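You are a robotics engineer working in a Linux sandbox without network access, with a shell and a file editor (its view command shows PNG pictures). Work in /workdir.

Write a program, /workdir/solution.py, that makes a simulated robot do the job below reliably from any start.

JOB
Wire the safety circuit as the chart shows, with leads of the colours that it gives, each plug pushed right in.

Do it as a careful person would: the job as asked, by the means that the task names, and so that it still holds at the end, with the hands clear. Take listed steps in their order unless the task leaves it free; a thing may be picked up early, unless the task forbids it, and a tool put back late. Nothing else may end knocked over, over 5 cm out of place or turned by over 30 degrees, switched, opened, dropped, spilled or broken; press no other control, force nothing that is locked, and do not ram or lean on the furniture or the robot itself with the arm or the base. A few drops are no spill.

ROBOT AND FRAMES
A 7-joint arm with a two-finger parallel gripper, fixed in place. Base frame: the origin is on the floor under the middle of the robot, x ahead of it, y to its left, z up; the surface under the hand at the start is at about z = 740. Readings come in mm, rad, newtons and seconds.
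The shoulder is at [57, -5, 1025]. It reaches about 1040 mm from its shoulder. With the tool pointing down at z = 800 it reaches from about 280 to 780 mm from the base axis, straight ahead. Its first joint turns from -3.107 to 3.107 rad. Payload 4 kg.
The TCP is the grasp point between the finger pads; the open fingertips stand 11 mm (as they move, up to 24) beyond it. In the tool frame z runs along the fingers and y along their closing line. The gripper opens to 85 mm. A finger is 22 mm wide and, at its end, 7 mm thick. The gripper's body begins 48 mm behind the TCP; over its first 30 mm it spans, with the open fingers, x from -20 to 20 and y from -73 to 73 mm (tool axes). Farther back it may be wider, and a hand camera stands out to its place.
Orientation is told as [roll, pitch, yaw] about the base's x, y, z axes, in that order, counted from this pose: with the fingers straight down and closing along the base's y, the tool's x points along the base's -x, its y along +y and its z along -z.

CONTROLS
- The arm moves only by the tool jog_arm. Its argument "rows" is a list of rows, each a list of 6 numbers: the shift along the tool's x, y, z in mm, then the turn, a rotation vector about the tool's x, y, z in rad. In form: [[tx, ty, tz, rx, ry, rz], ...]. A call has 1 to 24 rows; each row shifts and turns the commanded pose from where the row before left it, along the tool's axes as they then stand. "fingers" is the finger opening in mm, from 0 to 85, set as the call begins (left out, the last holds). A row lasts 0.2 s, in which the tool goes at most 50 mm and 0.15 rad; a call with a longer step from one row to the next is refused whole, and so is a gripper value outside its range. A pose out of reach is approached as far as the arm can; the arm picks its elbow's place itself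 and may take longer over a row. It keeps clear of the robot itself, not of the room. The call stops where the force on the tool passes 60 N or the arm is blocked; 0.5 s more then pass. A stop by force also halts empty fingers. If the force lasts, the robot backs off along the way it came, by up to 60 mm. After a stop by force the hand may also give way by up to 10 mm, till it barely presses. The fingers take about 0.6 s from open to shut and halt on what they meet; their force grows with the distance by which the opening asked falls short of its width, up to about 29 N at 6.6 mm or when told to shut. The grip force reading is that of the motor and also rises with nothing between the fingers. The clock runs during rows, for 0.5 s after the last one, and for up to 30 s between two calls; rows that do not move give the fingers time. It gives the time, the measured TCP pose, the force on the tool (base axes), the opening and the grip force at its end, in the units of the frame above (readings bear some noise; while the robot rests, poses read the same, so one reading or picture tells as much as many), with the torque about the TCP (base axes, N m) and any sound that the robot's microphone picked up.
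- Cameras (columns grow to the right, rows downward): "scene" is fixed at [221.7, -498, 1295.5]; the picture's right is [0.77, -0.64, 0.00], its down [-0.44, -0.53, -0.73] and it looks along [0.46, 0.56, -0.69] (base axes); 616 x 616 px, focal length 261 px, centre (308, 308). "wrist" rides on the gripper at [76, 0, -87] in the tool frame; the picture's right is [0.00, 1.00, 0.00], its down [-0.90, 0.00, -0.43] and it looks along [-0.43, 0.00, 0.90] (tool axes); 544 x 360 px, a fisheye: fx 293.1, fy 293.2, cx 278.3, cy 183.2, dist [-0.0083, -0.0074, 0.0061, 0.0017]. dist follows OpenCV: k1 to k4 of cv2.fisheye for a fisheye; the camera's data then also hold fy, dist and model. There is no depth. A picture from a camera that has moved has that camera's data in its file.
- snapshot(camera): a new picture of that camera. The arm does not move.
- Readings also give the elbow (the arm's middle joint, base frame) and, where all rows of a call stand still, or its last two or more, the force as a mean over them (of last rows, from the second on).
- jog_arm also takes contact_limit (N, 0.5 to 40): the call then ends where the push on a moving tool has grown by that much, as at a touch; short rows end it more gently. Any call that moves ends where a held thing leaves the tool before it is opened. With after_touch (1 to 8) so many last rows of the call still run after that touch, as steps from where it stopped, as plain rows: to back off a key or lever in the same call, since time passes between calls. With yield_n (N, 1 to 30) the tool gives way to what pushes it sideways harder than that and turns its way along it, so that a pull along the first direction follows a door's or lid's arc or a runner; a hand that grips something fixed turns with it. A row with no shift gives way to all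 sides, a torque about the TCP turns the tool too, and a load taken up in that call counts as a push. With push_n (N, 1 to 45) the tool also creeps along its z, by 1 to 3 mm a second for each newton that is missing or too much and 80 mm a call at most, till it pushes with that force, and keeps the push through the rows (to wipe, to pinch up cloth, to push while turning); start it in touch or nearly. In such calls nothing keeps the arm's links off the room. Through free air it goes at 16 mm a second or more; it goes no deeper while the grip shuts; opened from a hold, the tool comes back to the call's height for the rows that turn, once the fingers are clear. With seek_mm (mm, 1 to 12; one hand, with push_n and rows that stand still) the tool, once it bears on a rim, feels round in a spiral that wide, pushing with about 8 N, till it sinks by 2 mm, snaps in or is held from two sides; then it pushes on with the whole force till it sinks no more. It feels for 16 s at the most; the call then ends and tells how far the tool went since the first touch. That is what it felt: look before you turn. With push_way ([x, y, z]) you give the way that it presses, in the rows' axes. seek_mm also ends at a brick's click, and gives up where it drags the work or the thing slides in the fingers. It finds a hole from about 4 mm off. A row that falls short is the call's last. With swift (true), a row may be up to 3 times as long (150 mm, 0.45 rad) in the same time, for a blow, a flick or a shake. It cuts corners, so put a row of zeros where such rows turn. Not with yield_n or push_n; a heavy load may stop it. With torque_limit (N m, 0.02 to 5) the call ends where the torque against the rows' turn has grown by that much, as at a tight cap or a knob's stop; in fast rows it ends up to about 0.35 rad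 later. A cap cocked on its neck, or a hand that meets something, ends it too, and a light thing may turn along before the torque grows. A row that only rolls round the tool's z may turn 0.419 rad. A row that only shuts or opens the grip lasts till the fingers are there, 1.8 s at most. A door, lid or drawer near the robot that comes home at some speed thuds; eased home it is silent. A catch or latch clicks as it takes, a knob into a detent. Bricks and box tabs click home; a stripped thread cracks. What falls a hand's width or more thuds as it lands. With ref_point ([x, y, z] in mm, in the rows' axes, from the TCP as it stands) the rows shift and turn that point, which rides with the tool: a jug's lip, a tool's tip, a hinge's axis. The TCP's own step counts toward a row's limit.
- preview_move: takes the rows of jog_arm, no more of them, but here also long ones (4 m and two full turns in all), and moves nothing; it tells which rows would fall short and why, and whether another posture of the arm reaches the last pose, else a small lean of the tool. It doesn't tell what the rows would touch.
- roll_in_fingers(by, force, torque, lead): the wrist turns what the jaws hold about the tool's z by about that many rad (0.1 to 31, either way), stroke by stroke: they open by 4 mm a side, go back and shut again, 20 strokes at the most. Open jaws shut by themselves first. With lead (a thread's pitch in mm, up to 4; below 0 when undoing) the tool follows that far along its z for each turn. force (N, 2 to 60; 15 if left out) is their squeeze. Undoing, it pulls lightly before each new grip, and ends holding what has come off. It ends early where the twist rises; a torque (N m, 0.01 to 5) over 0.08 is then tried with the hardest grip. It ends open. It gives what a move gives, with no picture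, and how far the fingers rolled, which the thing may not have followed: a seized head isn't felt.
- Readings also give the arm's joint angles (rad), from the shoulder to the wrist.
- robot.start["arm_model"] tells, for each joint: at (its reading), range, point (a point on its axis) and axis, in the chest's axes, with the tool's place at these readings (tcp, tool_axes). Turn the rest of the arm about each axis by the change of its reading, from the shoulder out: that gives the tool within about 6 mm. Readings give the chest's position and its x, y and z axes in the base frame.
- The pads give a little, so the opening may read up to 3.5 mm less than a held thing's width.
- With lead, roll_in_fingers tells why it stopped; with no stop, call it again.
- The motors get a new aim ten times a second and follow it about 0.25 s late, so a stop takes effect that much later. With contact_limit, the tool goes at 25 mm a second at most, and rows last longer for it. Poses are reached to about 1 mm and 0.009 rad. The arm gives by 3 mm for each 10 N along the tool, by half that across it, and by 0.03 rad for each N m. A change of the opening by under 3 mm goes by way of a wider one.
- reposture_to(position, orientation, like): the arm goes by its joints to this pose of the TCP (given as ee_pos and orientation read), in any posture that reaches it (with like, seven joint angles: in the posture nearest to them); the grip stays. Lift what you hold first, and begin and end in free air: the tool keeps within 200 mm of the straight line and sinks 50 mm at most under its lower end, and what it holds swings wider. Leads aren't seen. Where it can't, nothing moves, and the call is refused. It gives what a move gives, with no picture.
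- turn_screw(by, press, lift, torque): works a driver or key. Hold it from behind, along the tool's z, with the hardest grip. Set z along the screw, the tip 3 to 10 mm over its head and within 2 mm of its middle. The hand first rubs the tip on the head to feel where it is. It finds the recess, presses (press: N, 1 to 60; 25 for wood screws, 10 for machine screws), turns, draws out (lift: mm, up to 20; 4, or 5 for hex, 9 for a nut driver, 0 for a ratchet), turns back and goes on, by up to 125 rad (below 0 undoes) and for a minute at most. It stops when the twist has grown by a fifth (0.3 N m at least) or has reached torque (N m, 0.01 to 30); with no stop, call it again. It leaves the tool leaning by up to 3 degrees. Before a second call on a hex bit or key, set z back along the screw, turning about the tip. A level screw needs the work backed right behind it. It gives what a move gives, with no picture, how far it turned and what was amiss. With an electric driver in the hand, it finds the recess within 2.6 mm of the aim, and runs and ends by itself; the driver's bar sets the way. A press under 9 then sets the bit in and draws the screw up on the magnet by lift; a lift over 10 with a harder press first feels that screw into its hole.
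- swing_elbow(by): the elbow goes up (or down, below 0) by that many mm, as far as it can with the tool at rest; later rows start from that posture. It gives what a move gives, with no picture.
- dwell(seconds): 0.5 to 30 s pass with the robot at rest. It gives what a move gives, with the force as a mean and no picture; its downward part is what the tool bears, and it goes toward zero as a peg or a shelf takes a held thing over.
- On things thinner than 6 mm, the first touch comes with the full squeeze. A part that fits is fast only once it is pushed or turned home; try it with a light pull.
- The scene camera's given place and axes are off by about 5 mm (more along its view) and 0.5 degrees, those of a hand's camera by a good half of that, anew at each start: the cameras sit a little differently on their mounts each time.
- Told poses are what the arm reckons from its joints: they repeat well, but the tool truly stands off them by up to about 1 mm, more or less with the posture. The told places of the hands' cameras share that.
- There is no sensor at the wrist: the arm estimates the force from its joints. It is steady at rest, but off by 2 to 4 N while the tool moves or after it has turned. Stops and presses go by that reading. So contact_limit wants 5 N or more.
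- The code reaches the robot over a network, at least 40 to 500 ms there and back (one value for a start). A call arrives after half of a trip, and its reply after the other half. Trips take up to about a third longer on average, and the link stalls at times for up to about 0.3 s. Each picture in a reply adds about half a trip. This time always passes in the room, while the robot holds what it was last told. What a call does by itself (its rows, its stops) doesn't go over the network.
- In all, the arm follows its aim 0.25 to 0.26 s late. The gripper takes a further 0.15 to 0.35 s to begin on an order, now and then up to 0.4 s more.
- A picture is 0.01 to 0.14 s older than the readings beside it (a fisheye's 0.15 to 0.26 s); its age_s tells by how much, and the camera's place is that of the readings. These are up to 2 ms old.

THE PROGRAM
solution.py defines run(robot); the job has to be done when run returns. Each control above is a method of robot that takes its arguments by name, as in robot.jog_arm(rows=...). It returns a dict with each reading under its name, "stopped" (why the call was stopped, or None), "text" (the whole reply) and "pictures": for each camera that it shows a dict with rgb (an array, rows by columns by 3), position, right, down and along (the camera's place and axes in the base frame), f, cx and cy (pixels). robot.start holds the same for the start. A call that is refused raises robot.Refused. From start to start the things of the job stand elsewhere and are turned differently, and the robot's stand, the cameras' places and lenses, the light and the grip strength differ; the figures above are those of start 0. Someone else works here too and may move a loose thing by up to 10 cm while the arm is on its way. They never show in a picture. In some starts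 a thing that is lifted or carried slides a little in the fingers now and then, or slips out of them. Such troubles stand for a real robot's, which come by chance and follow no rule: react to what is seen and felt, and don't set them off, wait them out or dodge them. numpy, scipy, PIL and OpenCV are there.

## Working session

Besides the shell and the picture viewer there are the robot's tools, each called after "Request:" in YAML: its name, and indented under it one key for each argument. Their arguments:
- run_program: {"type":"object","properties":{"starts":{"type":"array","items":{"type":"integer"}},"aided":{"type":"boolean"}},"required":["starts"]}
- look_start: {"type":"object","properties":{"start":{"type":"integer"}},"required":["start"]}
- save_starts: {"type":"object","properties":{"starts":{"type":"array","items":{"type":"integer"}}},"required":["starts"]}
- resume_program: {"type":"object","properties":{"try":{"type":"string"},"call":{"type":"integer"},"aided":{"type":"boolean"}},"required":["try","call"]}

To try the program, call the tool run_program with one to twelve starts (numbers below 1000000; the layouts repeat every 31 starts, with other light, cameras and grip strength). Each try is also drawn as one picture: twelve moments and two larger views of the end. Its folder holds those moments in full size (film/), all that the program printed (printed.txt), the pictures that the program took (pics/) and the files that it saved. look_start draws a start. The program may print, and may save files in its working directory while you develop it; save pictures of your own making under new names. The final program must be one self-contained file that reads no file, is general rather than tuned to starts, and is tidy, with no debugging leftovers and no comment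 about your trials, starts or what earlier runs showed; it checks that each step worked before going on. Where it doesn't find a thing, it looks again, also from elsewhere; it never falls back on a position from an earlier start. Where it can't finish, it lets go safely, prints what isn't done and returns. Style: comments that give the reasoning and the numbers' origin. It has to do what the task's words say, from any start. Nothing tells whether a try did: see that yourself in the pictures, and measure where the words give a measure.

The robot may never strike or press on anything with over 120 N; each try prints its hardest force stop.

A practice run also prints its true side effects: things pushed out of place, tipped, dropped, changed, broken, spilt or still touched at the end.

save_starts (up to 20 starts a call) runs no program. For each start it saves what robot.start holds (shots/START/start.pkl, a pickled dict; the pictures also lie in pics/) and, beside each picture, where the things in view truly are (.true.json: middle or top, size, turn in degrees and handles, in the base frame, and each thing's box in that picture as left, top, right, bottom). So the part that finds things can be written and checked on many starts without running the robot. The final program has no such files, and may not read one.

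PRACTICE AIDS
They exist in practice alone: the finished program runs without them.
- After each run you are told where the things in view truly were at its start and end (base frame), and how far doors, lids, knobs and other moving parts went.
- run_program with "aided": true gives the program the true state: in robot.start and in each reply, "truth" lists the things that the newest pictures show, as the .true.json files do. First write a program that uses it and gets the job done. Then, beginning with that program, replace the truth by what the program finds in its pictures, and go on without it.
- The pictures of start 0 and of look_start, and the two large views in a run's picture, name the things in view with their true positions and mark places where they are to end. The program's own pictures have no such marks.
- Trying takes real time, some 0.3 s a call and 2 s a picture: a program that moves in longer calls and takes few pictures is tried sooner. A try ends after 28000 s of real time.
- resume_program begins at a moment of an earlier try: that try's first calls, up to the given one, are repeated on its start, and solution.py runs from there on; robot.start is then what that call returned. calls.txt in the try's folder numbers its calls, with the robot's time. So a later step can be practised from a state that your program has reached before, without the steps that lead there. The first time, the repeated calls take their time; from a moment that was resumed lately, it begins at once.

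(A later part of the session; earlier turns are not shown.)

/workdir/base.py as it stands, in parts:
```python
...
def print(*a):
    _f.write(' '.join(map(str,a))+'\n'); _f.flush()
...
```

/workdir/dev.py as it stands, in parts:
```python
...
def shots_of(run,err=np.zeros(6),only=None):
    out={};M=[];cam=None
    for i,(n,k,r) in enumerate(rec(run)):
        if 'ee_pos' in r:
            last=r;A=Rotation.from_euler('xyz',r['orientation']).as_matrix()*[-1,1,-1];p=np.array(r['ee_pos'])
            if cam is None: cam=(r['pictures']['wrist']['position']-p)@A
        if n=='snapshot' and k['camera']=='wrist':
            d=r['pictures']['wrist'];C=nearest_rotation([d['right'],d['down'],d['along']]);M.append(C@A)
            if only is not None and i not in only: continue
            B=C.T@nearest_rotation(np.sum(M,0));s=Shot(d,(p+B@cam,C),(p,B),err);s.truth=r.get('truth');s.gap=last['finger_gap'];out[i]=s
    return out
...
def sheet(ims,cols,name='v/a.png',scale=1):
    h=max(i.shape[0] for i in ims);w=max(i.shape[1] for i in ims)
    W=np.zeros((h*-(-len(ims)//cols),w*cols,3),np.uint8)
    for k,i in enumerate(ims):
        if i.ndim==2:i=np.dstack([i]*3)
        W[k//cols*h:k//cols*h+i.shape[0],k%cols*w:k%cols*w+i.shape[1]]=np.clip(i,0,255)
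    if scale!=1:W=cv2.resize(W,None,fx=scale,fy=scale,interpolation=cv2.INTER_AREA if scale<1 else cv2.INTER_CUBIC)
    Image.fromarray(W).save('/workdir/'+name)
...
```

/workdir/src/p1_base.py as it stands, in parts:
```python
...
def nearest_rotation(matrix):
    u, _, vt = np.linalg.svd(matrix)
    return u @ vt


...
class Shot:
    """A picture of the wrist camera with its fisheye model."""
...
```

Request:
run_program:
  starts: [16,17,18,19,20,21,22,23,24,25]

```text
start 16: the program ran to its end; ended at 989 s after 548 calls; force stops 0; side effects: none; picture: runs/014_start16/film.png
truly, at the start (base frame, mm): red lead middle [503.0, 417.0, 743.0]; red plug middle [617.0, 409.0, 746.0], turned -104.0 degrees; red plug middle [607.0, 371.0, 746.0], turned -104.0 degrees; red lead middle [453.0, 300.0, 743.0]; red plug middle [563.0, 328.0, 746.0], turned -86.0 degrees; red plug middle [566.0, 288.0, 746.0], turned -86.0 degrees; yellow lead middle [469.0, 199.0, 743.0]; yellow plug middle [580.0, 230.0, 746.0], turned -85.0 degrees; yellow plug middle [583.0, 190.0, 746.0], turned -85.0 degrees; yellow lead middle [477.0, 57.0, 744.0]; yellow plug middle [572.0, 118.0, 746.0], turned -64.0 degrees; yellow plug middle [577.0, 105.0, 746.0], turned -59.0 degrees; blue lead middle [506.0, 11.0, 744.0]; blue plug middle [624.0, 0.0, 746.0], turned -101.0 degrees; blue plug middle [606.0, -38.0, 746.0], turned -104.0 degrees; blue lead middle [447.0, -138.0, 743.0]
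truly, at the end (base frame, mm): red lead middle [577.0, 254.0, 760.0]; red plug middle [680.0, 339.0, 774.0], turned -90.0 degrees; red plug middle [680.0, 169.0, 774.0], turned -90.0 degrees; red lead middle [583.0, 203.0, 762.0]; red plug middle [680.0, 305.0, 774.0], turned -90.0 degrees; red plug middle [680.0, 101.0, 774.0], turned -90.0 degrees; yellow lead middle [572.0, 192.0, 757.0]; yellow plug middle [680.0, 252.0, 774.0], turned -90.0 degrees; yellow plug middle [680.0, 135.0, 774.0], turned -90.0 degrees; yellow lead middle [582.0, 120.0, 762.0]; yellow plug middle [680.0, 218.0, 774.0], turned -90.0 degrees; yellow plug middle [680.0, 33.0, 774.0], turned -90.0 degrees; blue lead middle [579.0, -28.0, 756.0]; blue plug middle [680.0, 67.0, 774.0], turned -90.0 degrees; blue plug middle [681.0, -118.0, 774.0], turned -90.0 degrees; blue lead middle [572.0, -92.0, 757.0]
With a yellow lead, a finger came down on something.
All wires are made, and each plug was seen to be right in.

start 17: the program ran to its end; ended at 886 s after 443 calls; force stops 0; side effects: none; picture: runs/014_start17/film.png
truly, at the start (base frame, mm): red lead middle [449.0, 489.0, 743.0]; red plug middle [561.0, 465.0, 746.0], turned -112.0 degrees; red plug middle [546.0, 428.0, 746.0], turned -112.0 degrees; red lead middle [406.0, 294.0, 743.0]; red plug middle [512.0, 335.0, 746.0], turned -76.0 degrees; red plug middle [519.0, 299.0, 746.0], turned -82.0 degrees; yellow lead middle [381.0, 232.0, 744.0]; yellow plug middle [492.0, 227.0, 746.0], turned -102.0 degrees; yellow plug middle [490.0, 195.0, 746.0], turned -103.0 degrees; yellow lead middle [389.0, 126.0, 743.0]; yellow plug middle [502.0, 148.0, 746.0], turned -89.0 degrees; yellow plug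 middle [502.0, 108.0, 746.0], turned -89.0 degrees; blue lead middle [428.0, 26.0, 743.0]; blue plug middle [540.0, -1.0, 746.0], turned -114.0 degrees; blue plug middle [524.0, -38.0, 746.0], turned -114.0 degrees; blue lead middle [361.0, -128.0, 743.0]
truly, at the end (base frame, mm): red lead middle [477.0, 257.0, 782.0]; red plug middle [580.0, 339.0, 774.0], turned -90.0 degrees; red plug middle [580.0, 169.0, 774.0], turned -90.0 degrees; red lead middle [482.0, 206.0, 779.0]; red plug middle [580.0, 305.0, 774.0], turned -90.0 degrees; red plug middle [580.0, 101.0, 774.0], turned -91.0 degrees; yellow lead middle [481.0, 203.0, 767.0]; yellow plug middle [580.0, 252.0, 774.0], turned -90.0 degrees; yellow plug middle [580.0, 135.0, 774.0], turned -90.0 degrees; yellow lead middle [479.0, 126.0, 774.0]; yellow plug middle [580.0, 218.0, 774.0], turned -90.0 degrees; yellow plug middle [580.0, 33.0, 774.0], turned -90.0 degrees; blue lead middle [479.0, -25.0, 762.0]; blue plug middle [580.0, 67.0, 774.0], turned -90.0 degrees; blue plug middle [580.0, -118.0, 774.0], turned -90.0 degrees; blue lead middle [473.0, -91.0, 756.0]
All wires are made, and each plug was seen to be right in.

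start 18: the program ran to its end; ended at 749 s after 422 calls; force stops 0; side effects: none; picture: runs/014_start18/film.png
truly, at the start (base frame, mm): red lead middle [536.0, 488.0, 743.0]; red plug middle [649.0, 466.0, 746.0], turned -111.0 degrees; red plug middle [634.0, 429.0, 746.0], turned -111.0 degrees; red lead middle [433.0, 346.0, 743.0]; red plug middle [547.0, 352.0, 746.0], turned -97.0 degrees; red plug middle [543.0, 313.0, 746.0], turned -97.0 degrees; yellow lead middle [477.0, 199.0, 743.0]; yellow plug middle [589.0, 226.0, 746.0], turned -87.0 degrees; yellow plug middle [591.0, 186.0, 746.0], turned -87.0 degrees; yellow lead middle [481.0, 117.0, 743.0]; yellow plug middle [594.0, 99.0, 746.0], turned -109.0 degrees; yellow plug middle [581.0, 62.0, 746.0], turned -109.0 degrees; blue lead middle [457.0, -39.0, 743.0]; blue plug middle [565.0, 1.0, 746.0], turned -80.0 degrees; blue plug middle [572.0, -38.0, 746.0], turned -80.0 degrees; blue lead middle [443.0, -131.0, 743.0]
truly, at the end (base frame, mm): red lead middle [527.0, 253.0, 761.0]; red plug middle [630.0, 339.0, 774.0], turned -90.0 degrees; red plug middle [630.0, 169.0, 774.0], turned -90.0 degrees; red lead middle [532.0, 203.0, 763.0]; red plug middle [630.0, 305.0, 774.0], turned -90.0 degrees; red plug middle [630.0, 101.0, 774.0], turned -91.0 degrees; yellow lead middle [522.0, 191.0, 757.0]; yellow plug middle [630.0, 252.0, 774.0], turned -90.0 degrees; yellow plug middle [630.0, 135.0, 774.0], turned -90.0 degrees; yellow lead middle [530.0, 126.0, 760.0]; yellow plug middle [630.0, 218.0, 774.0], turned -90.0 degrees; yellow plug middle [630.0, 33.0, 774.0], turned -90.0 degrees; blue lead middle [528.0, -24.0, 764.0]; blue plug middle [630.0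, 67.0, 774.0], turned -90.0 degrees; blue plug middle [630.0, -118.0, 774.0], turned -90.0 degrees; blue lead middle [522.0, -93.0, 758.0]
All wires are made, and each plug was seen to be right in.

start 19: the program ran to its end; ended at 850 s after 438 calls; force stops 0; side effects: none; picture: runs/014_start19/film.png
truly, at the start (base frame, mm): red lead middle [481.0, 496.0, 743.0]; red plug middle [594.0, 517.0, 746.0], turned -90.0 degrees; red plug middle [594.0, 477.0, 746.0], turned -90.0 degrees; red lead middle [340.0, 416.0, 743.0]; red plug middle [441.0, 361.0, 746.0], turned -129.0 degrees; red plug middle [415.0, 330.0, 746.0], turned -129.0 degrees; yellow lead middle [413.0, 233.0, 743.0]; yellow plug middle [522.0, 267.0, 746.0], turned -83.0 degrees; yellow plug middle [527.0, 227.0, 746.0], turned -83.0 degrees; yellow lead middle [345.0, 140.0, 743.0]; yellow plug middle [459.0, 155.0, 746.0], turned -93.0 degrees; yellow plug middle [457.0, 115.0, 746.0], turned -93.0 degrees; blue lead middle [430.0, 30.0, 743.0]; blue plug middle [537.0, 74.0, 746.0], turned -78.0 degrees; blue plug middle [545.0, 34.0, 746.0], turned -78.0 degrees; blue lead middle [390.0, -58.0, 743.0]
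truly, at the end (base frame, mm): red lead middle [477.0, 303.0, 760.0]; red plug middle [580.0, 389.0, 774.0], turned -90.0 degrees; red plug middle [580.0, 219.0, 774.0], turned -90.0 degrees; red lead middle [483.0, 252.0, 762.0]; red plug middle [580.0, 355.0, 774.0], turned -90.0 degrees; red plug middle [580.0, 151.0, 774.0], turned -90.0 degrees; yellow lead middle [472.0, 243.0, 758.0]; yellow plug middle [581.0, 302.0, 774.0], turned -90.0 degrees; yellow plug middle [580.0, 185.0, 774.0], turned -90.0 degrees; yellow lead middle [479.0, 178.0, 762.0]; yellow plug middle [580.0, 268.0, 774.0], turned -90.0 degrees; yellow plug middle [580.0, 83.0, 774.0], turned -91.0 degrees; blue lead middle [478.0, 24.0, 763.0]; blue plug middle [580.0, 117.0, 774.0], turned -90.0 degrees; blue plug middle [580.0, -68.0, 774.0], turned -90.0 degrees; blue lead middle [472.0, -43.0, 759.0]
All wires are made, and each plug was seen to be right in.

start 20: the program ran to its end; ended at 829 s after 478 calls; force stops 0; side effects: none; picture: runs/014_start20/film.png
truly, at the start (base frame, mm): red lead middle [382.0, 453.0, 743.0]; red plug middle [495.0, 467.0, 746.0], turned -93.0 degrees; red plug middle [493.0, 427.0, 746.0], turned -93.0 degrees; red lead middle [384.0, 292.0, 743.0]; red plug middle [479.0, 355.0, 746.0], turned -67.0 degrees; red plug middle [495.0, 319.0, 746.0], turned -67.0 degrees; yellow lead middle [482.0, 254.0, 743.0]; yellow plug middle [581.0, 313.0, 746.0], turned -70.0 degrees; yellow plug middle [595.0, 275.0, 746.0], turned -70.0 degrees; yellow lead middle [448.0, 127.0, 743.0]; yellow plug middle [531.0, 205.0, 746.0], turned -60.0 degrees; yellow plug middle [554.0, 171.0, 746.0], turned -58.0 degrees; blue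 lead middle [439.0, 123.0, 746.0]; blue plug middle [549.0, 96.0, 747.0], turned -113.0 degrees; blue plug middle [537.0, 60.0, 747.0], turned -116.0 degrees; blue lead middle [477.0, 2.0, 743.0]
truly, at the end (base frame, mm): red lead middle [528.0, 304.0, 758.0]; red plug middle [630.0, 389.0, 774.0], turned -90.0 degrees; red plug middle [630.0, 219.0, 774.0], turned -90.0 degrees; red lead middle [533.0, 253.0, 759.0]; red plug middle [630.0, 355.0, 774.0], turned -90.0 degrees; red plug middle [630.0, 151.0, 774.0], turned -90.0 degrees; yellow lead middle [522.0, 246.0, 760.0]; yellow plug middle [630.0, 302.0, 774.0], turned -90.0 degrees; yellow plug middle [630.0, 185.0, 774.0], turned -90.0 degrees; yellow lead middle [530.0, 175.0, 759.0]; yellow plug middle [630.0, 268.0, 774.0], turned -90.0 degrees; yellow plug middle [630.0, 83.0, 774.0], turned -90.0 degrees; blue lead middle [529.0, 24.0, 760.0]; blue plug middle [630.0, 117.0, 774.0], turned -90.0 degrees; blue plug middle [630.0, -68.0, 774.0], turned -90.0 degrees; blue lead middle [522.0, -45.0, 759.0]
All wires are made, and each plug was seen to be right in.

start 21: the program ran to its end; ended at 942 s after 571 calls; force stops 0; side effects: none; picture: runs/014_start21/film.png
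truly, at the start (base frame, mm): red lead middle [316.0, 295.0, 745.0]; red plug middle [429.0, 300.0, 746.0], turned -98.0 degrees; red plug middle [426.0, 257.0, 746.0], turned -102.0 degrees; red lead middle [403.0, 336.0, 746.0]; red plug middle [515.0, 341.0, 746.0], turned -95.0 degrees; red plug middle [512.0, 301.0, 746.0], turned -95.0 degrees; yellow lead middle [403.0, 254.0, 743.0]; yellow plug middle [514.0, 228.0, 746.0], turned -114.0 degrees; yellow plug middle [498.0, 192.0, 746.0], turned -113.0 degrees; yellow lead middle [435.0, 172.0, 743.0]; yellow plug middle [540.0, 127.0, 746.0], turned -124.0 degrees; yellow plug middle [518.0, 94.0, 746.0], turned -124.0 degrees; blue lead middle [410.0, -43.0, 743.0]; blue plug middle [516.0, 0.0, 746.0], turned -78.0 degrees; blue plug middle [524.0, -39.0, 746.0], turned -78.0 degrees; blue lead middle [425.0, -120.0, 743.0]
truly, at the end (base frame, mm): red lead middle [483.0, 202.0, 762.0]; red plug middle [580.0, 305.0, 774.0], turned -90.0 degrees; red plug middle [580.0, 101.0, 774.0], turned -90.0 degrees; red lead middle [477.0, 255.0, 761.0]; red plug middle [580.0, 339.0, 774.0], turned -90.0 degrees; red plug middle [580.0, 169.0, 774.0], turned -90.0 degrees; yellow lead middle [474.0, 187.0, 757.0]; yellow plug middle [580.0, 252.0, 774.0], turned -90.0 degrees; yellow plug middle [580.0, 135.0, 774.0], turned -90.0 degrees; yellow lead middle [479.0, 124.0, 761.0]; yellow plug middle [580.0, 218.0, 774.0], turned -90.0 degrees; yellow plug middle [580.0, 33.0, 774.0], turned -90.0 degrees; blue lead middle [478.0, -24.0, 764.0]; blue plug middle [580.0, 67.0, 774.0], turned -90.0 degrees; blue plug middle [581.0, -118.0, 774.0], turned -90.0 degrees; blue lead middle [472.0, -93.0, 757.0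]
With a yellow lead, the plug cannot be pushed home the way that it is held.
All wires are made, and each plug was seen to be right in.

start 22: the program ran to its end; ended at 838 s after 415 calls; force stops 0; side effects: none; picture: runs/014_start22/film.png
truly, at the start (base frame, mm): red lead middle [626.0, 453.0, 743.0]; red plug middle [736.0, 424.0, 746.0], turned -115.0 degrees; red plug middle [719.0, 388.0, 746.0], turned -115.0 degrees; red lead middle [515.0, 291.0, 743.0]; red plug middle [629.0, 282.0, 746.0], turned -105.0 degrees; red plug middle [619.0, 243.0, 746.0], turned -105.0 degrees; yellow lead middle [472.0, 201.0, 743.0]; yellow plug middle [583.0, 172.0, 746.0], turned -115.0 degrees; yellow plug middle [566.0, 136.0, 746.0], turned -115.0 degrees; yellow lead middle [453.0, 16.0, 743.0]; yellow plug middle [559.0, 59.0, 746.0], turned -79.0 degrees; yellow plug middle [567.0, 19.0, 746.0], turned -79.0 degrees; blue lead middle [490.0, -75.0, 743.0]; blue plug middle [604.0, -62.0, 746.0], turned -94.0 degrees; blue plug middle [602.0, -102.0, 746.0], turned -94.0 degrees; blue lead middle [460.0, -209.0, 746.0]
truly, at the end (base frame, mm): red lead middle [578.0, 203.0, 759.0]; red plug middle [680.0, 289.0, 774.0], turned -90.0 degrees; red plug middle [680.0, 119.0, 774.0], turned -90.0 degrees; red lead middle [584.0, 153.0, 759.0]; red plug middle [680.0, 255.0, 774.0], turned -90.0 degrees; red plug middle [680.0, 51.0, 774.0], turned -90.0 degrees; yellow lead middle [572.0, 143.0, 758.0]; yellow plug middle [680.0, 202.0, 774.0], turned -90.0 degrees; yellow plug middle [680.0, 85.0, 774.0], turned -90.0 degrees; yellow lead middle [579.0, 77.0, 763.0]; yellow plug middle [680.0, 168.0, 774.0], turned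 -90.0 degrees; yellow plug middle [681.0, -17.0, 774.0], turned -90.0 degrees; blue lead middle [579.0, -76.0, 758.0]; blue plug middle [680.0, 17.0, 774.0], turned -90.0 degrees; blue plug middle [681.0, -168.0, 774.0], turned -90.0 degrees; blue lead middle [598.0, -118.0, 766.0]
All wires are made, and each plug was seen to be right in.

start 23: the program ran to its end; ended at 914 s after 447 calls; force stops 0; side effects: none; picture: runs/014_start23/film.png
truly, at the start (base frame, mm): red lead middle [460.0, 485.0, 743.0]; red plug middle [571.0, 514.0, 746.0], turned -85.0 degrees; red plug middle [574.0, 474.0, 746.0], turned -85.0 degrees; red lead middle [414.0, 348.0, 743.0]; red plug middle [515.0, 409.0, 746.0], turned -64.0 degrees; red plug middle [521.0, 369.0, 746.0], turned -67.0 degrees; yellow lead middle [519.0, 269.0, 743.0]; yellow plug middle [611.0, 328.0, 746.0], turned -71.0 degrees; yellow plug middle [634.0, 296.0, 746.0], turned -69.0 degrees; yellow lead middle [487.0, 142.0, 743.0]; yellow plug middle [598.0, 172.0, 746.0], turned -85.0 degrees; yellow plug middle [601.0, 132.0, 746.0], turned -85.0 degrees; blue lead middle [484.0, 84.0, 743.0]; blue plug middle [598.0, 101.0, 746.0], turned -92.0 degrees; blue plug middle [596.0, 61.0, 746.0], turned -92.0 degrees; blue lead middle [467.0, -26.0, 743.0]
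truly, at the end (base frame, mm): red lead middle [577.0, 352.0, 761.0]; red plug middle [680.0, 439.0, 774.0], turned -90.0 degrees; red plug middle [680.0, 269.0, 774.0], turned -91.0 degrees; red lead middle [582.0, 302.0, 763.0]; red plug middle [680.0, 405.0, 774.0], turned -89.0 degrees; red plug middle [680.0, 201.0, 774.0], turned -90.0 degrees; yellow lead middle [572.0, 294.0, 757.0]; yellow plug middle [680.0, 352.0, 774.0], turned -90.0 degrees; yellow plug middle [680.0, 235.0, 774.0], turned -90.0 degrees; yellow lead middle [580.0, 227.0, 759.0]; yellow plug middle [680.0, 318.0, 774.0], turned -90.0 degrees; yellow plug middle [680.0, 133.0, 774.0], turned -90.0 degrees; blue lead middle [578.0, 74.0, 762.0]; blue plug middle [680.0, 167.0, 774.0], turned -90.0 degrees; blue plug middle [680.0, -18.0, 774.0], turned -90.0 degrees; blue lead middle [572.0, 8.0, 759.0]
With a yellow lead, the plug slipped on the way.
All wires are made, and each plug was seen to be right in.

start 24: the program ran to its end; ended at 806 s after 456 calls; force stops 0; side effects: none; picture: runs/014_start24/film.png
truly, at the start (base frame, mm): red lead middle [413.0, 340.0, 743.0]; red plug middle [526.0, 358.0, 746.0], turned -91.0 degrees; red plug middle [525.0, 319.0, 746.0], turned -91.0 degrees; red lead middle [497.0, 284.0, 743.0]; red plug middle [609.0, 307.0, 746.0], turned -88.0 degrees; red plug middle [610.0, 267.0, 746.0], turned -88.0 degrees; yellow lead middle [435.0, 104.0, 743.0]; yellow plug middle [530.0, 168.0, 746.0], turned -66.0 degrees; yellow plug middle [546.0, 131.0, 746.0], turned -66.0 degrees; yellow lead middle [472.0, -29.0, 744.0]; yellow plug middle [556.0, 50.0, 747.0], turned -59.0 degrees; yellow plug middle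 [576.0, 16.0, 747.0], turned -57.0 degrees; blue lead middle [483.0, 2.0, 746.0]; blue plug middle [591.0, -41.0, 746.0], turned -121.0 degrees; blue plug middle [567.0, -75.0, 746.0], turned -127.0 degrees; blue lead middle [508.0, -187.0, 743.0]
truly, at the end (base frame, mm): red lead middle [578.0, 203.0, 761.0]; red plug middle [680.0, 289.0, 774.0], turned -90.0 degrees; red plug middle [680.0, 119.0, 774.0], turned -90.0 degrees; red lead middle [583.0, 153.0, 762.0]; red plug middle [680.0, 255.0, 774.0], turned -90.0 degrees; red plug middle [680.0, 51.0, 774.0], turned -90.0 degrees; yellow lead middle [572.0, 144.0, 757.0]; yellow plug middle [680.0, 202.0, 774.0], turned -90.0 degrees; yellow plug middle [680.0, 85.0, 774.0], turned -90.0 degrees; yellow lead middle [586.0, 70.0, 764.0]; yellow plug middle [680.0, -17.0, 774.0], turned 90.0 degrees; yellow plug middle [680.0, 168.0, 774.0], turned 90.0 degrees; blue lead middle [580.0, -75.0, 758.0]; blue plug middle [680.0, 17.0, 774.0], turned -90.0 degrees; blue plug middle [680.0, -168.0, 774.0], turned -90.0 degrees; blue lead middle [573.0, -133.0, 758.0]
All wires are made, and each plug was seen to be right in.

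start 25: the program ran to its end; ended at 982 s after 509 calls; force stops 0; side effects: none; picture: runs/014_start25/film.png
truly, at the start (base frame, mm): red lead middle [556.0, 393.0, 743.0]; red plug middle [667.0, 420.0, 746.0], turned -86.0 degrees; red plug middle [669.0, 380.0, 746.0], turned -86.0 degrees; red lead middle [448.0, 248.0, 743.0]; red plug middle [561.0, 269.0, 746.0], turned -90.0 degrees; red plug middle [561.0, 229.0, 746.0], turned -90.0 degrees; yellow lead middle [488.0, 133.0, 745.0]; yellow plug middle [587.0, 190.0, 746.0], turned -69.0 degrees; yellow plug middle [600.0, 155.0, 747.0], turned -69.0 degrees; yellow lead middle [491.0, 115.0, 745.0]; yellow plug middle [601.0, 89.0, 746.0], turned -116.0 degrees; yellow plug middle [588.0, 51.0, 746.0], turned -113.0 degrees; blue lead middle [483.0, -90.0, 743.0]; blue plug middle [593.0, -57.0, 746.0], turned -83.0 degrees; blue plug middle [598.0, -96.0, 746.0], turned -83.0 degrees; blue lead middle [530.0, -208.0, 744.0]
truly, at the end (base frame, mm): red lead middle [578.0, 204.0, 758.0]; red plug middle [680.0, 289.0, 774.0], turned -90.0 degrees; red plug middle [680.0, 119.0, 774.0], turned -90.0 degrees; red lead middle [585.0, 153.0, 755.0]; red plug middle [680.0, 255.0, 774.0], turned -90.0 degrees; red plug middle [680.0, 51.0, 774.0], turned -90.0 degrees; yellow lead middle [595.0, 121.0, 766.0]; yellow plug middle [680.0, 202.0, 774.0], turned -89.0 degrees; yellow plug middle [680.0, 85.0, 774.0], turned -90.0 degrees; yellow lead middle [597.0, 83.0, 770.0]; yellow plug middle [680.0, 168.0, 774.0], turned -90.0 degrees; yellow plug middle [680.0, -16.0, 774.0], turned -91.0 degrees; blue lead middle [578.0, -74.0, 773.0]; blue plug middle [680.0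, 17.0, 774.0], turned -90.0 degrees; blue plug middle [681.0, -168.0, 774.0], turned -90.0 degrees; blue lead middle [587.0, -123.0, 762.0]
All wires are made, and each plug was seen to be right in.
```

```bash
cd /workdir && cat > ver.py <<'EOF'
# python ver.py PREFIX : sheets of the chart, of the last overview and of the final inspections
from dev import *
def pics(d):
    out=[]
    for f in sorted(glob.glob(d+'/pics/*_wrist.json')):
        j=json.load(open(f)); out.append((f[:-5]+'.png',j))
    return out
def load(f,label):
    im=np.array(Image.open(f).convert('RGB')); cv2.putText(im,label+':'+f.split('/')[-1][:3],(200,262),0,.6,(255,255,255),2); return im
def shot(f,j,err=np.zeros(6)):
    j=dict(j,rgb=np.array(Image.open(f).convert('RGB')))
    return Shot(j,(np.array(j['position']),nearest_rotation([j['right'],j['down'],j['along']])),None,err)
if __name__=='__main__':
    D=sorted(glob.glob('runs/'+sys.argv[1]+'*'),key=lambda d:int(d.split('start')[1]))
    charts=[]
    for d in D:
        P=pics(d); s=d.split('start')[1]
        c=[(f,j) for f,j in P if j['position'][2]>1100 and j['along'][0]>0.3]
        charts.append(load(c[0][0],s)[20:270,110:450])
        print(s,len(P),[(f.split('/')[-1][:3],int(j['position'][1])) for f,j in P if j['position'][2]>1040])
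    sheet(charts,4,'v/charts.png')
EOF
python ver.py 014; python -c "
from PIL import Image; print(Image.open('/workdir/runs/014_start22/film/'+sorted(__import__('os').listdir('/workdir/runs/014_start22/film'))[-1]).size)"
```

```text
16 154 [('000', -195), ('004', 40), ('019', 50), ('021', 51), ('024', 349), ('026', 167), ('029', -69), ('031', -247), ('061', 166), ('092', -67), ('119', -67), ('145', -34), ('174', -36), ('198', -249), ('223', -155), ('250', 178), ('282', 180), ('308', 178), ('323', 168), ('346', 150), ('366', 349), ('391', 256), ('415', 255), ('439', 254), ('463', 166), ('487', 186), ('510', 142), ('536', -143), ('561', -138)]
17 124 [('000', 307), ('004', 39), ('019', 50), ('022', 51), ('024', 360), ('027', 169), ('029', -71), ('032', -265), ('054', 168), ('081', 163), ('107', 360), ('135', 285), ('160', 283), ('185', 284), ('210', 177), ('236', 142), ('260', -71), ('278', -72), ('303', -66), ('330', -265), ('354', -172), ('381', -69), ('406', -69), ('430', -157), ('453', -150)]
18 120 [('000', 339), ('004', 40), ('018', 51), ('021', 49), ('023', 358), ('026', 143), ('028', -75), ('031', -267), ('058', 145), ('087', 156), ('113', 156), ('139', 359), ('164', 284), ('193', 283), ('218', 284), ('242', -75), ('260', -76), ('284', -75), ('309', -268), ('333', -170), ('358', -75), ('381', -43), ('407', -169), ('430', -168)]
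19 120 [('000', -253), ('004', 42), ('019', 103), ('022', 103), ('028', 363), ('031', 194), ('033', -2), ('036', -213), ('067', 192), ('096', 362), ('124', 336), ('150', 336), ('179', 336), ('205', -3), ('224', -2), ('248', 0), ('272', -215), ('298', -123), ('325', 211), ('348', 211), ('371', -9), ('397', -9), ('421', -123), ('445', -123)]
20 136 [('000', -40), ('004', 41), ('018', 100), ('021', 102), ('023', 361), ('026', 242), ('028', 23), ('031', -178), ('058', -1), ('085', -199), ('111', -115), ('137', 0), ('165', 0), ('191', 241), ('194', -114), ('218', -115), ('242', 242), ('261', 242), ('285', 194), ('308', 361), ('336', 310), ('359', 310), ('382', 312), ('408', 195), ('433', 199), ('457', 200), ('459', 249), ('484', 198)]
21 159 [('000', 327), ('004', 39), ('018', 49), ('021', 49), ('023', 298), ('026', 161), ('028', -68), ('031', -249), ('051', 162), ('080', 168), ('105', 171), ('135', -69), ('154', -69), ('178', -72), ('202', -251), ('227', -155), ('253', 177), ('277', 178), ('304', 140), ('331', -79), ('358', -44), ('383', -154), ('410', -155), ('439', 297), ('456', 263), ('480', 226), ('505', 226), ('529', 228), ('531', 279), ('554', 229), ('556', 278), ('580', 227)]
22 116 [('000', -285), ('004', 42), ('019', 3), ('021', 2), ('028', 337), ('031', 99), ('033', -125), ('036', -317), ('064', 98), ('092', -125), ('117', -85), ('142', -85), ('171', -85), ('197', 337), ('222', 241), ('247', -316), ('273', -221), ('298', 240), ('323', 240), ('346', 114), ('369', 112), ('395', -221), ('422', -220)]
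23 124 [('000', 299), ('004', 39), ('019', 148), ('022', 148), ('024', 357), ('027', 227), ('029', 38), ('032', -175), ('066', 228), ('093', 242), ('119', 241), ('138', 243), ('164', 359), ('193', 357), ('219', 357), ('243', 356), ('271', 40), ('290', 39), ('315', 44), ('339', -174), ('362', -84), ('385', 28), ('411', 28), ('437', -83), ('460', -83)]
24 130 [('000', 21), ('004', 37), ('018', -1), ('021', -2), ('027', 312), ('030', 90), ('032', -120), ('035', -285), ('063', -120), ('090', 89), ('115', 90), ('140', 311), ('169', 203), ('193', -122), ('218', -120), ('243', -286), ('268', -202), ('293', 203), ('317', 203), ('340', 107), ('366', 130), ('390', 131), ('413', 91), ('438', -202), ('461', -202)]
25 145 [('000', -130), ('004', 41), ('019', 1), ('021', 2), ('024', 327), ('026', 123), ('029', -125), ('031', -318), ('055', 122), ('057', 159), ('060', 59), ('063', 326), ('093', 237), ('120', 236), ('147', 237), ('172', 108), ('174', 157), ('176', 59), ('200', 135), ('203', 185), ('205', 85), ('230', 134), ('255', 107), ('282', 113), ('308', 110), ('331', -125), ('350', -126), ('377', -125), ('402', -318), ('427', -218), ('450', -127), ('474', -90), ('497', -217), ('523', -218)]
(640, 400)
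```

View /workdir/v/charts.png

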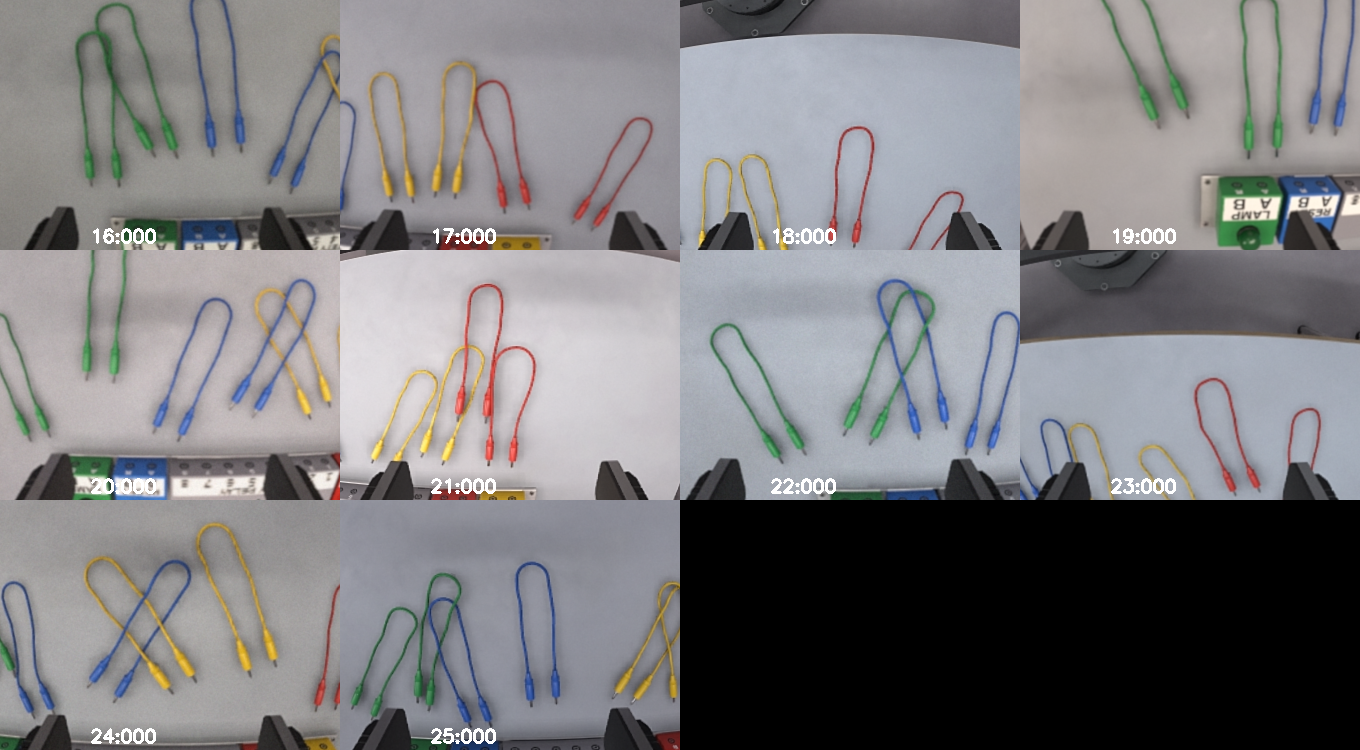

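```bash
cd /workdir && cat > ver.py <<'EOF'
# python ver.py PREFIX : sheets of the charts (v/charts.png), the green pairing (v/green.png), final inspections (v/fin.png)
from dev import *
def pics(d):
    out=[]
    for f in sorted(glob.glob(d+'/pics/*_wrist.json'),key=lambda f:int(f.split('/')[-1].split('_')[0])):
        j=json.load(open(f)); out.append((f[:-5]+'.png',j))
    return out[1:]
def load(f,label,at=(200,262)):
    im=np.array(Image.open(f).convert('RGB')); cv2.putText(im,label+':'+f.split('/')[-1][:3],at,0,.6,(255,255,255),2); return im
if __name__=='__main__':
    D=sorted(glob.glob('runs/'+sys.argv[1]+'*'),key=lambda d:int(d.split('start')[1]))
    charts=[];green=[];fin=[]
    for d in D:
        P=pics(d); s=d.split('start')[1]
        c=[(f,j) for f,j in P if j['position'][2]>1100 and j['along'][0]>0.3]
        y0=c[0][1]['position'][1]
        charts.append(load(c[0][0],s)[20:270,110:450])
        g=[(f,j) for f,j in P[8:] if j['position'][2]>1040 and j['position'][1]-y0<-175]
        green.append(load(g[-2][0],s)[:290,80:470])
        fin+= [load(f,s,(200,200))[40:210,190:370] for f,j in P[-4:]]
    sheet(charts,4,'v/charts.png');sheet(green,4,'v/green.png');sheet(fin,8,'v/fin.png')
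EOF
python ver.py 014
```

```text
(no output)
```

View /workdir/v/charts.png

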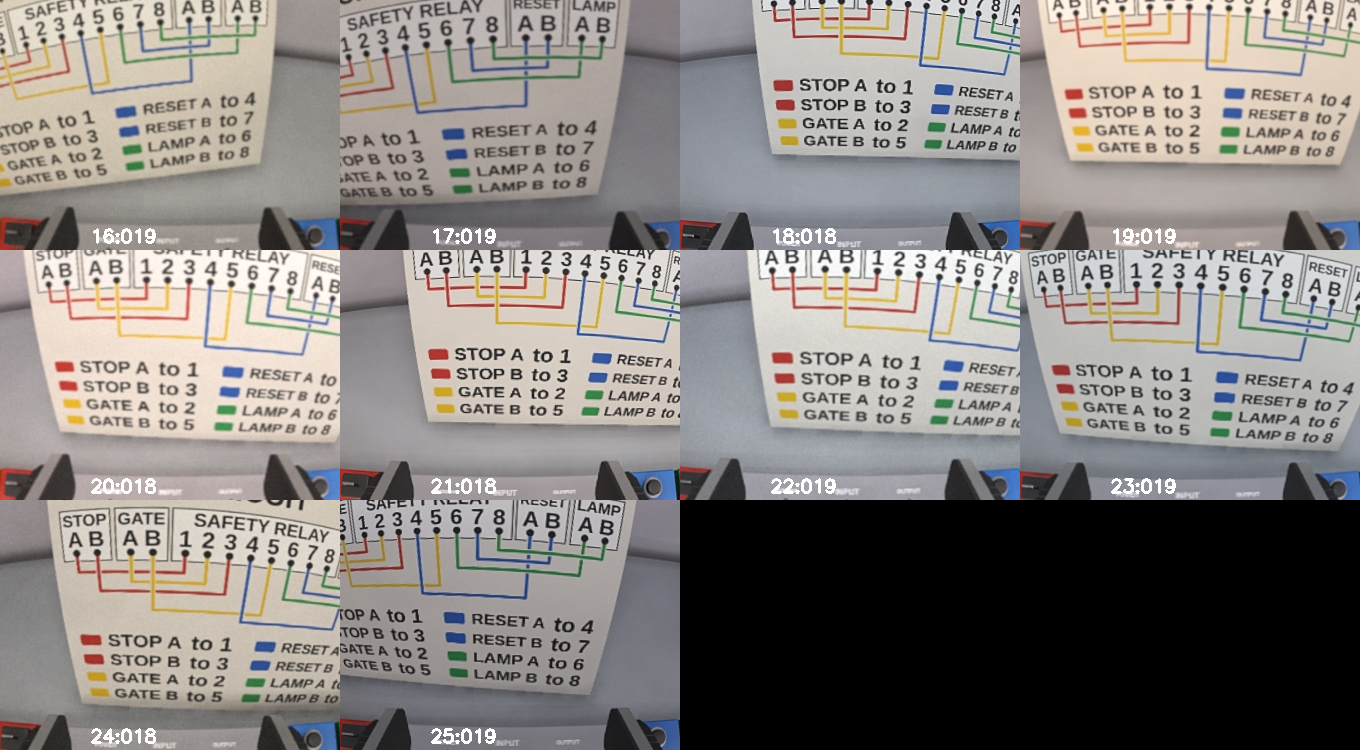

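View /workdir/v/green.png

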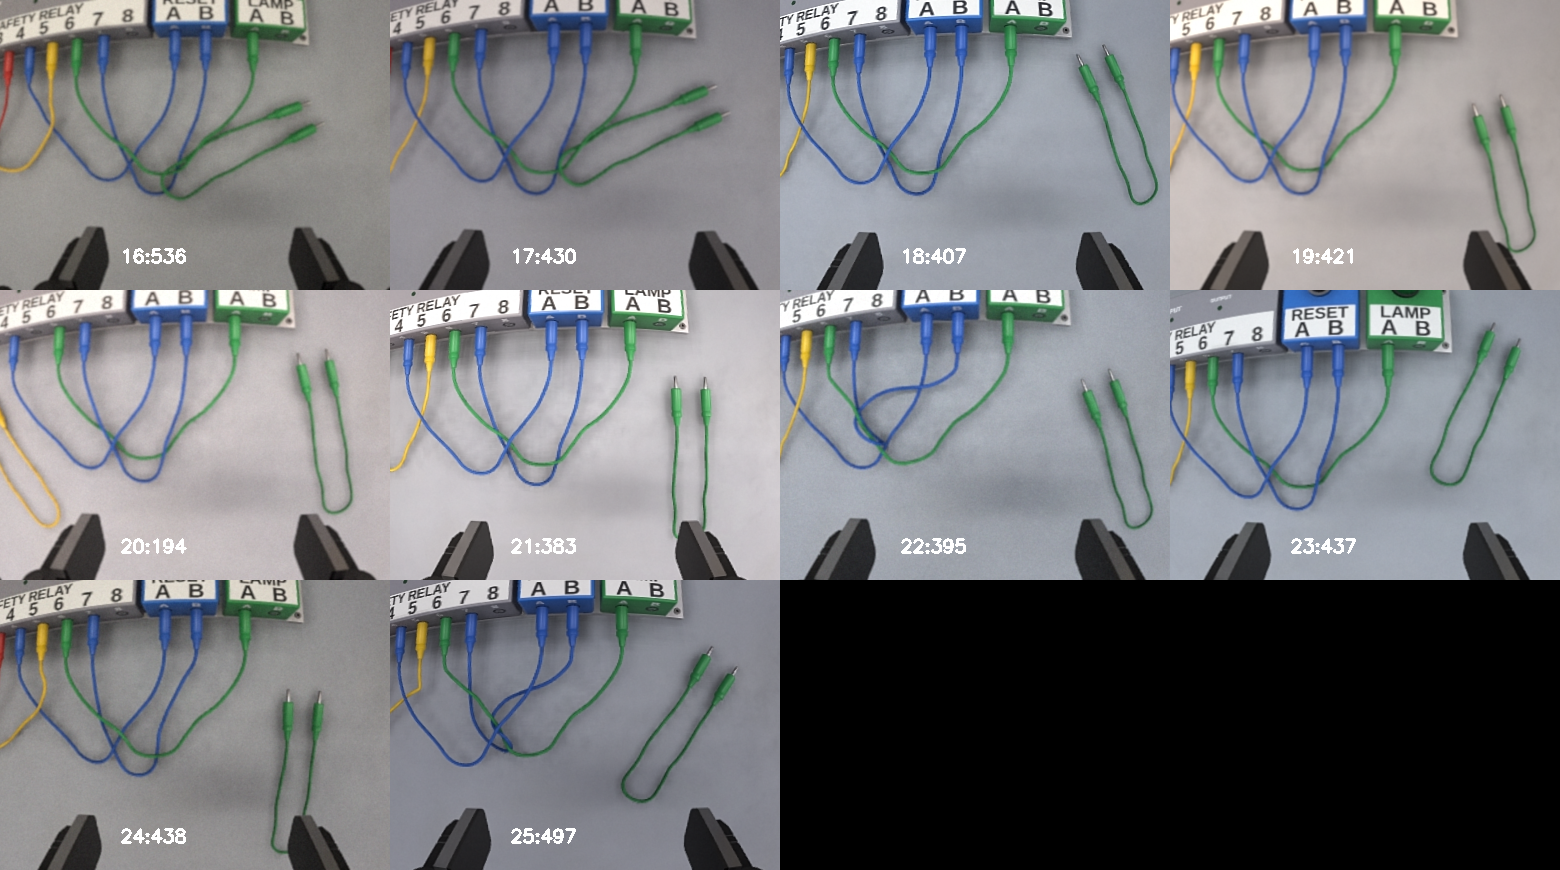

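View /workdir/v/fin.png

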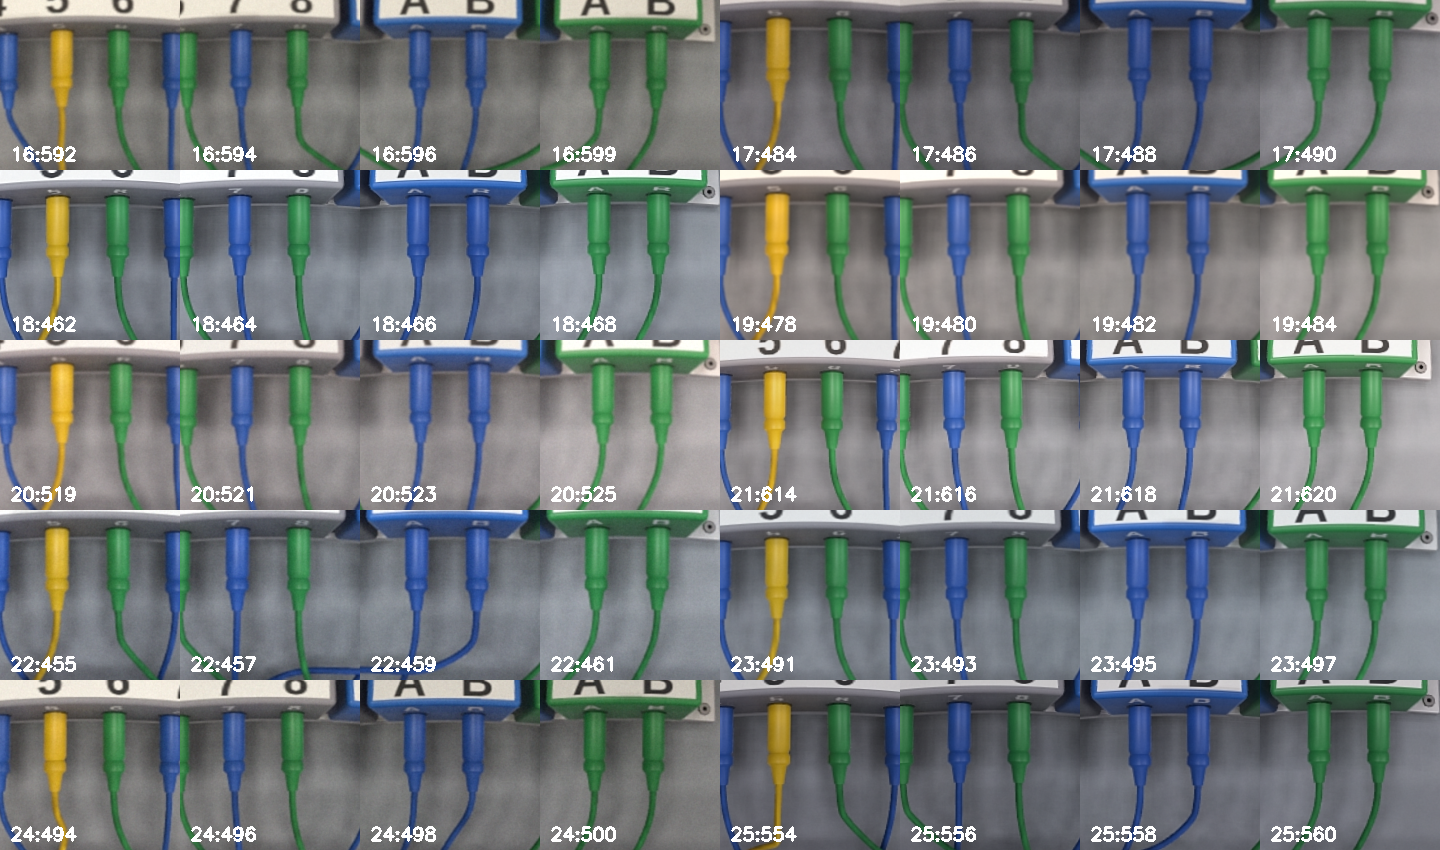

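```bash
cd /workdir && python - <<'EOF'
from ver import *
L=[]
for s,lo,hi in (('16',308,323),('21',51,80),('23',119,138)):
    P=[(f,j) for f,j in pics('runs/014_start'+s) if lo<=int(f.split('/')[-1][:3])<=hi]
    print(s,[f.split('/')[-1][:3] for f,j in P])
    L+=[load(f,s) for f,j in (P[0],P[3],P[-2],P[-1])]
sheet(L,4,'v/a.png',0.7)
EOF
```

```text
16 ['308', '310', '312', '315', '323']
21 ['051', '053', '056', '058', '067', '077', '080']
23 ['119', '122', '124', '126', '138']
```

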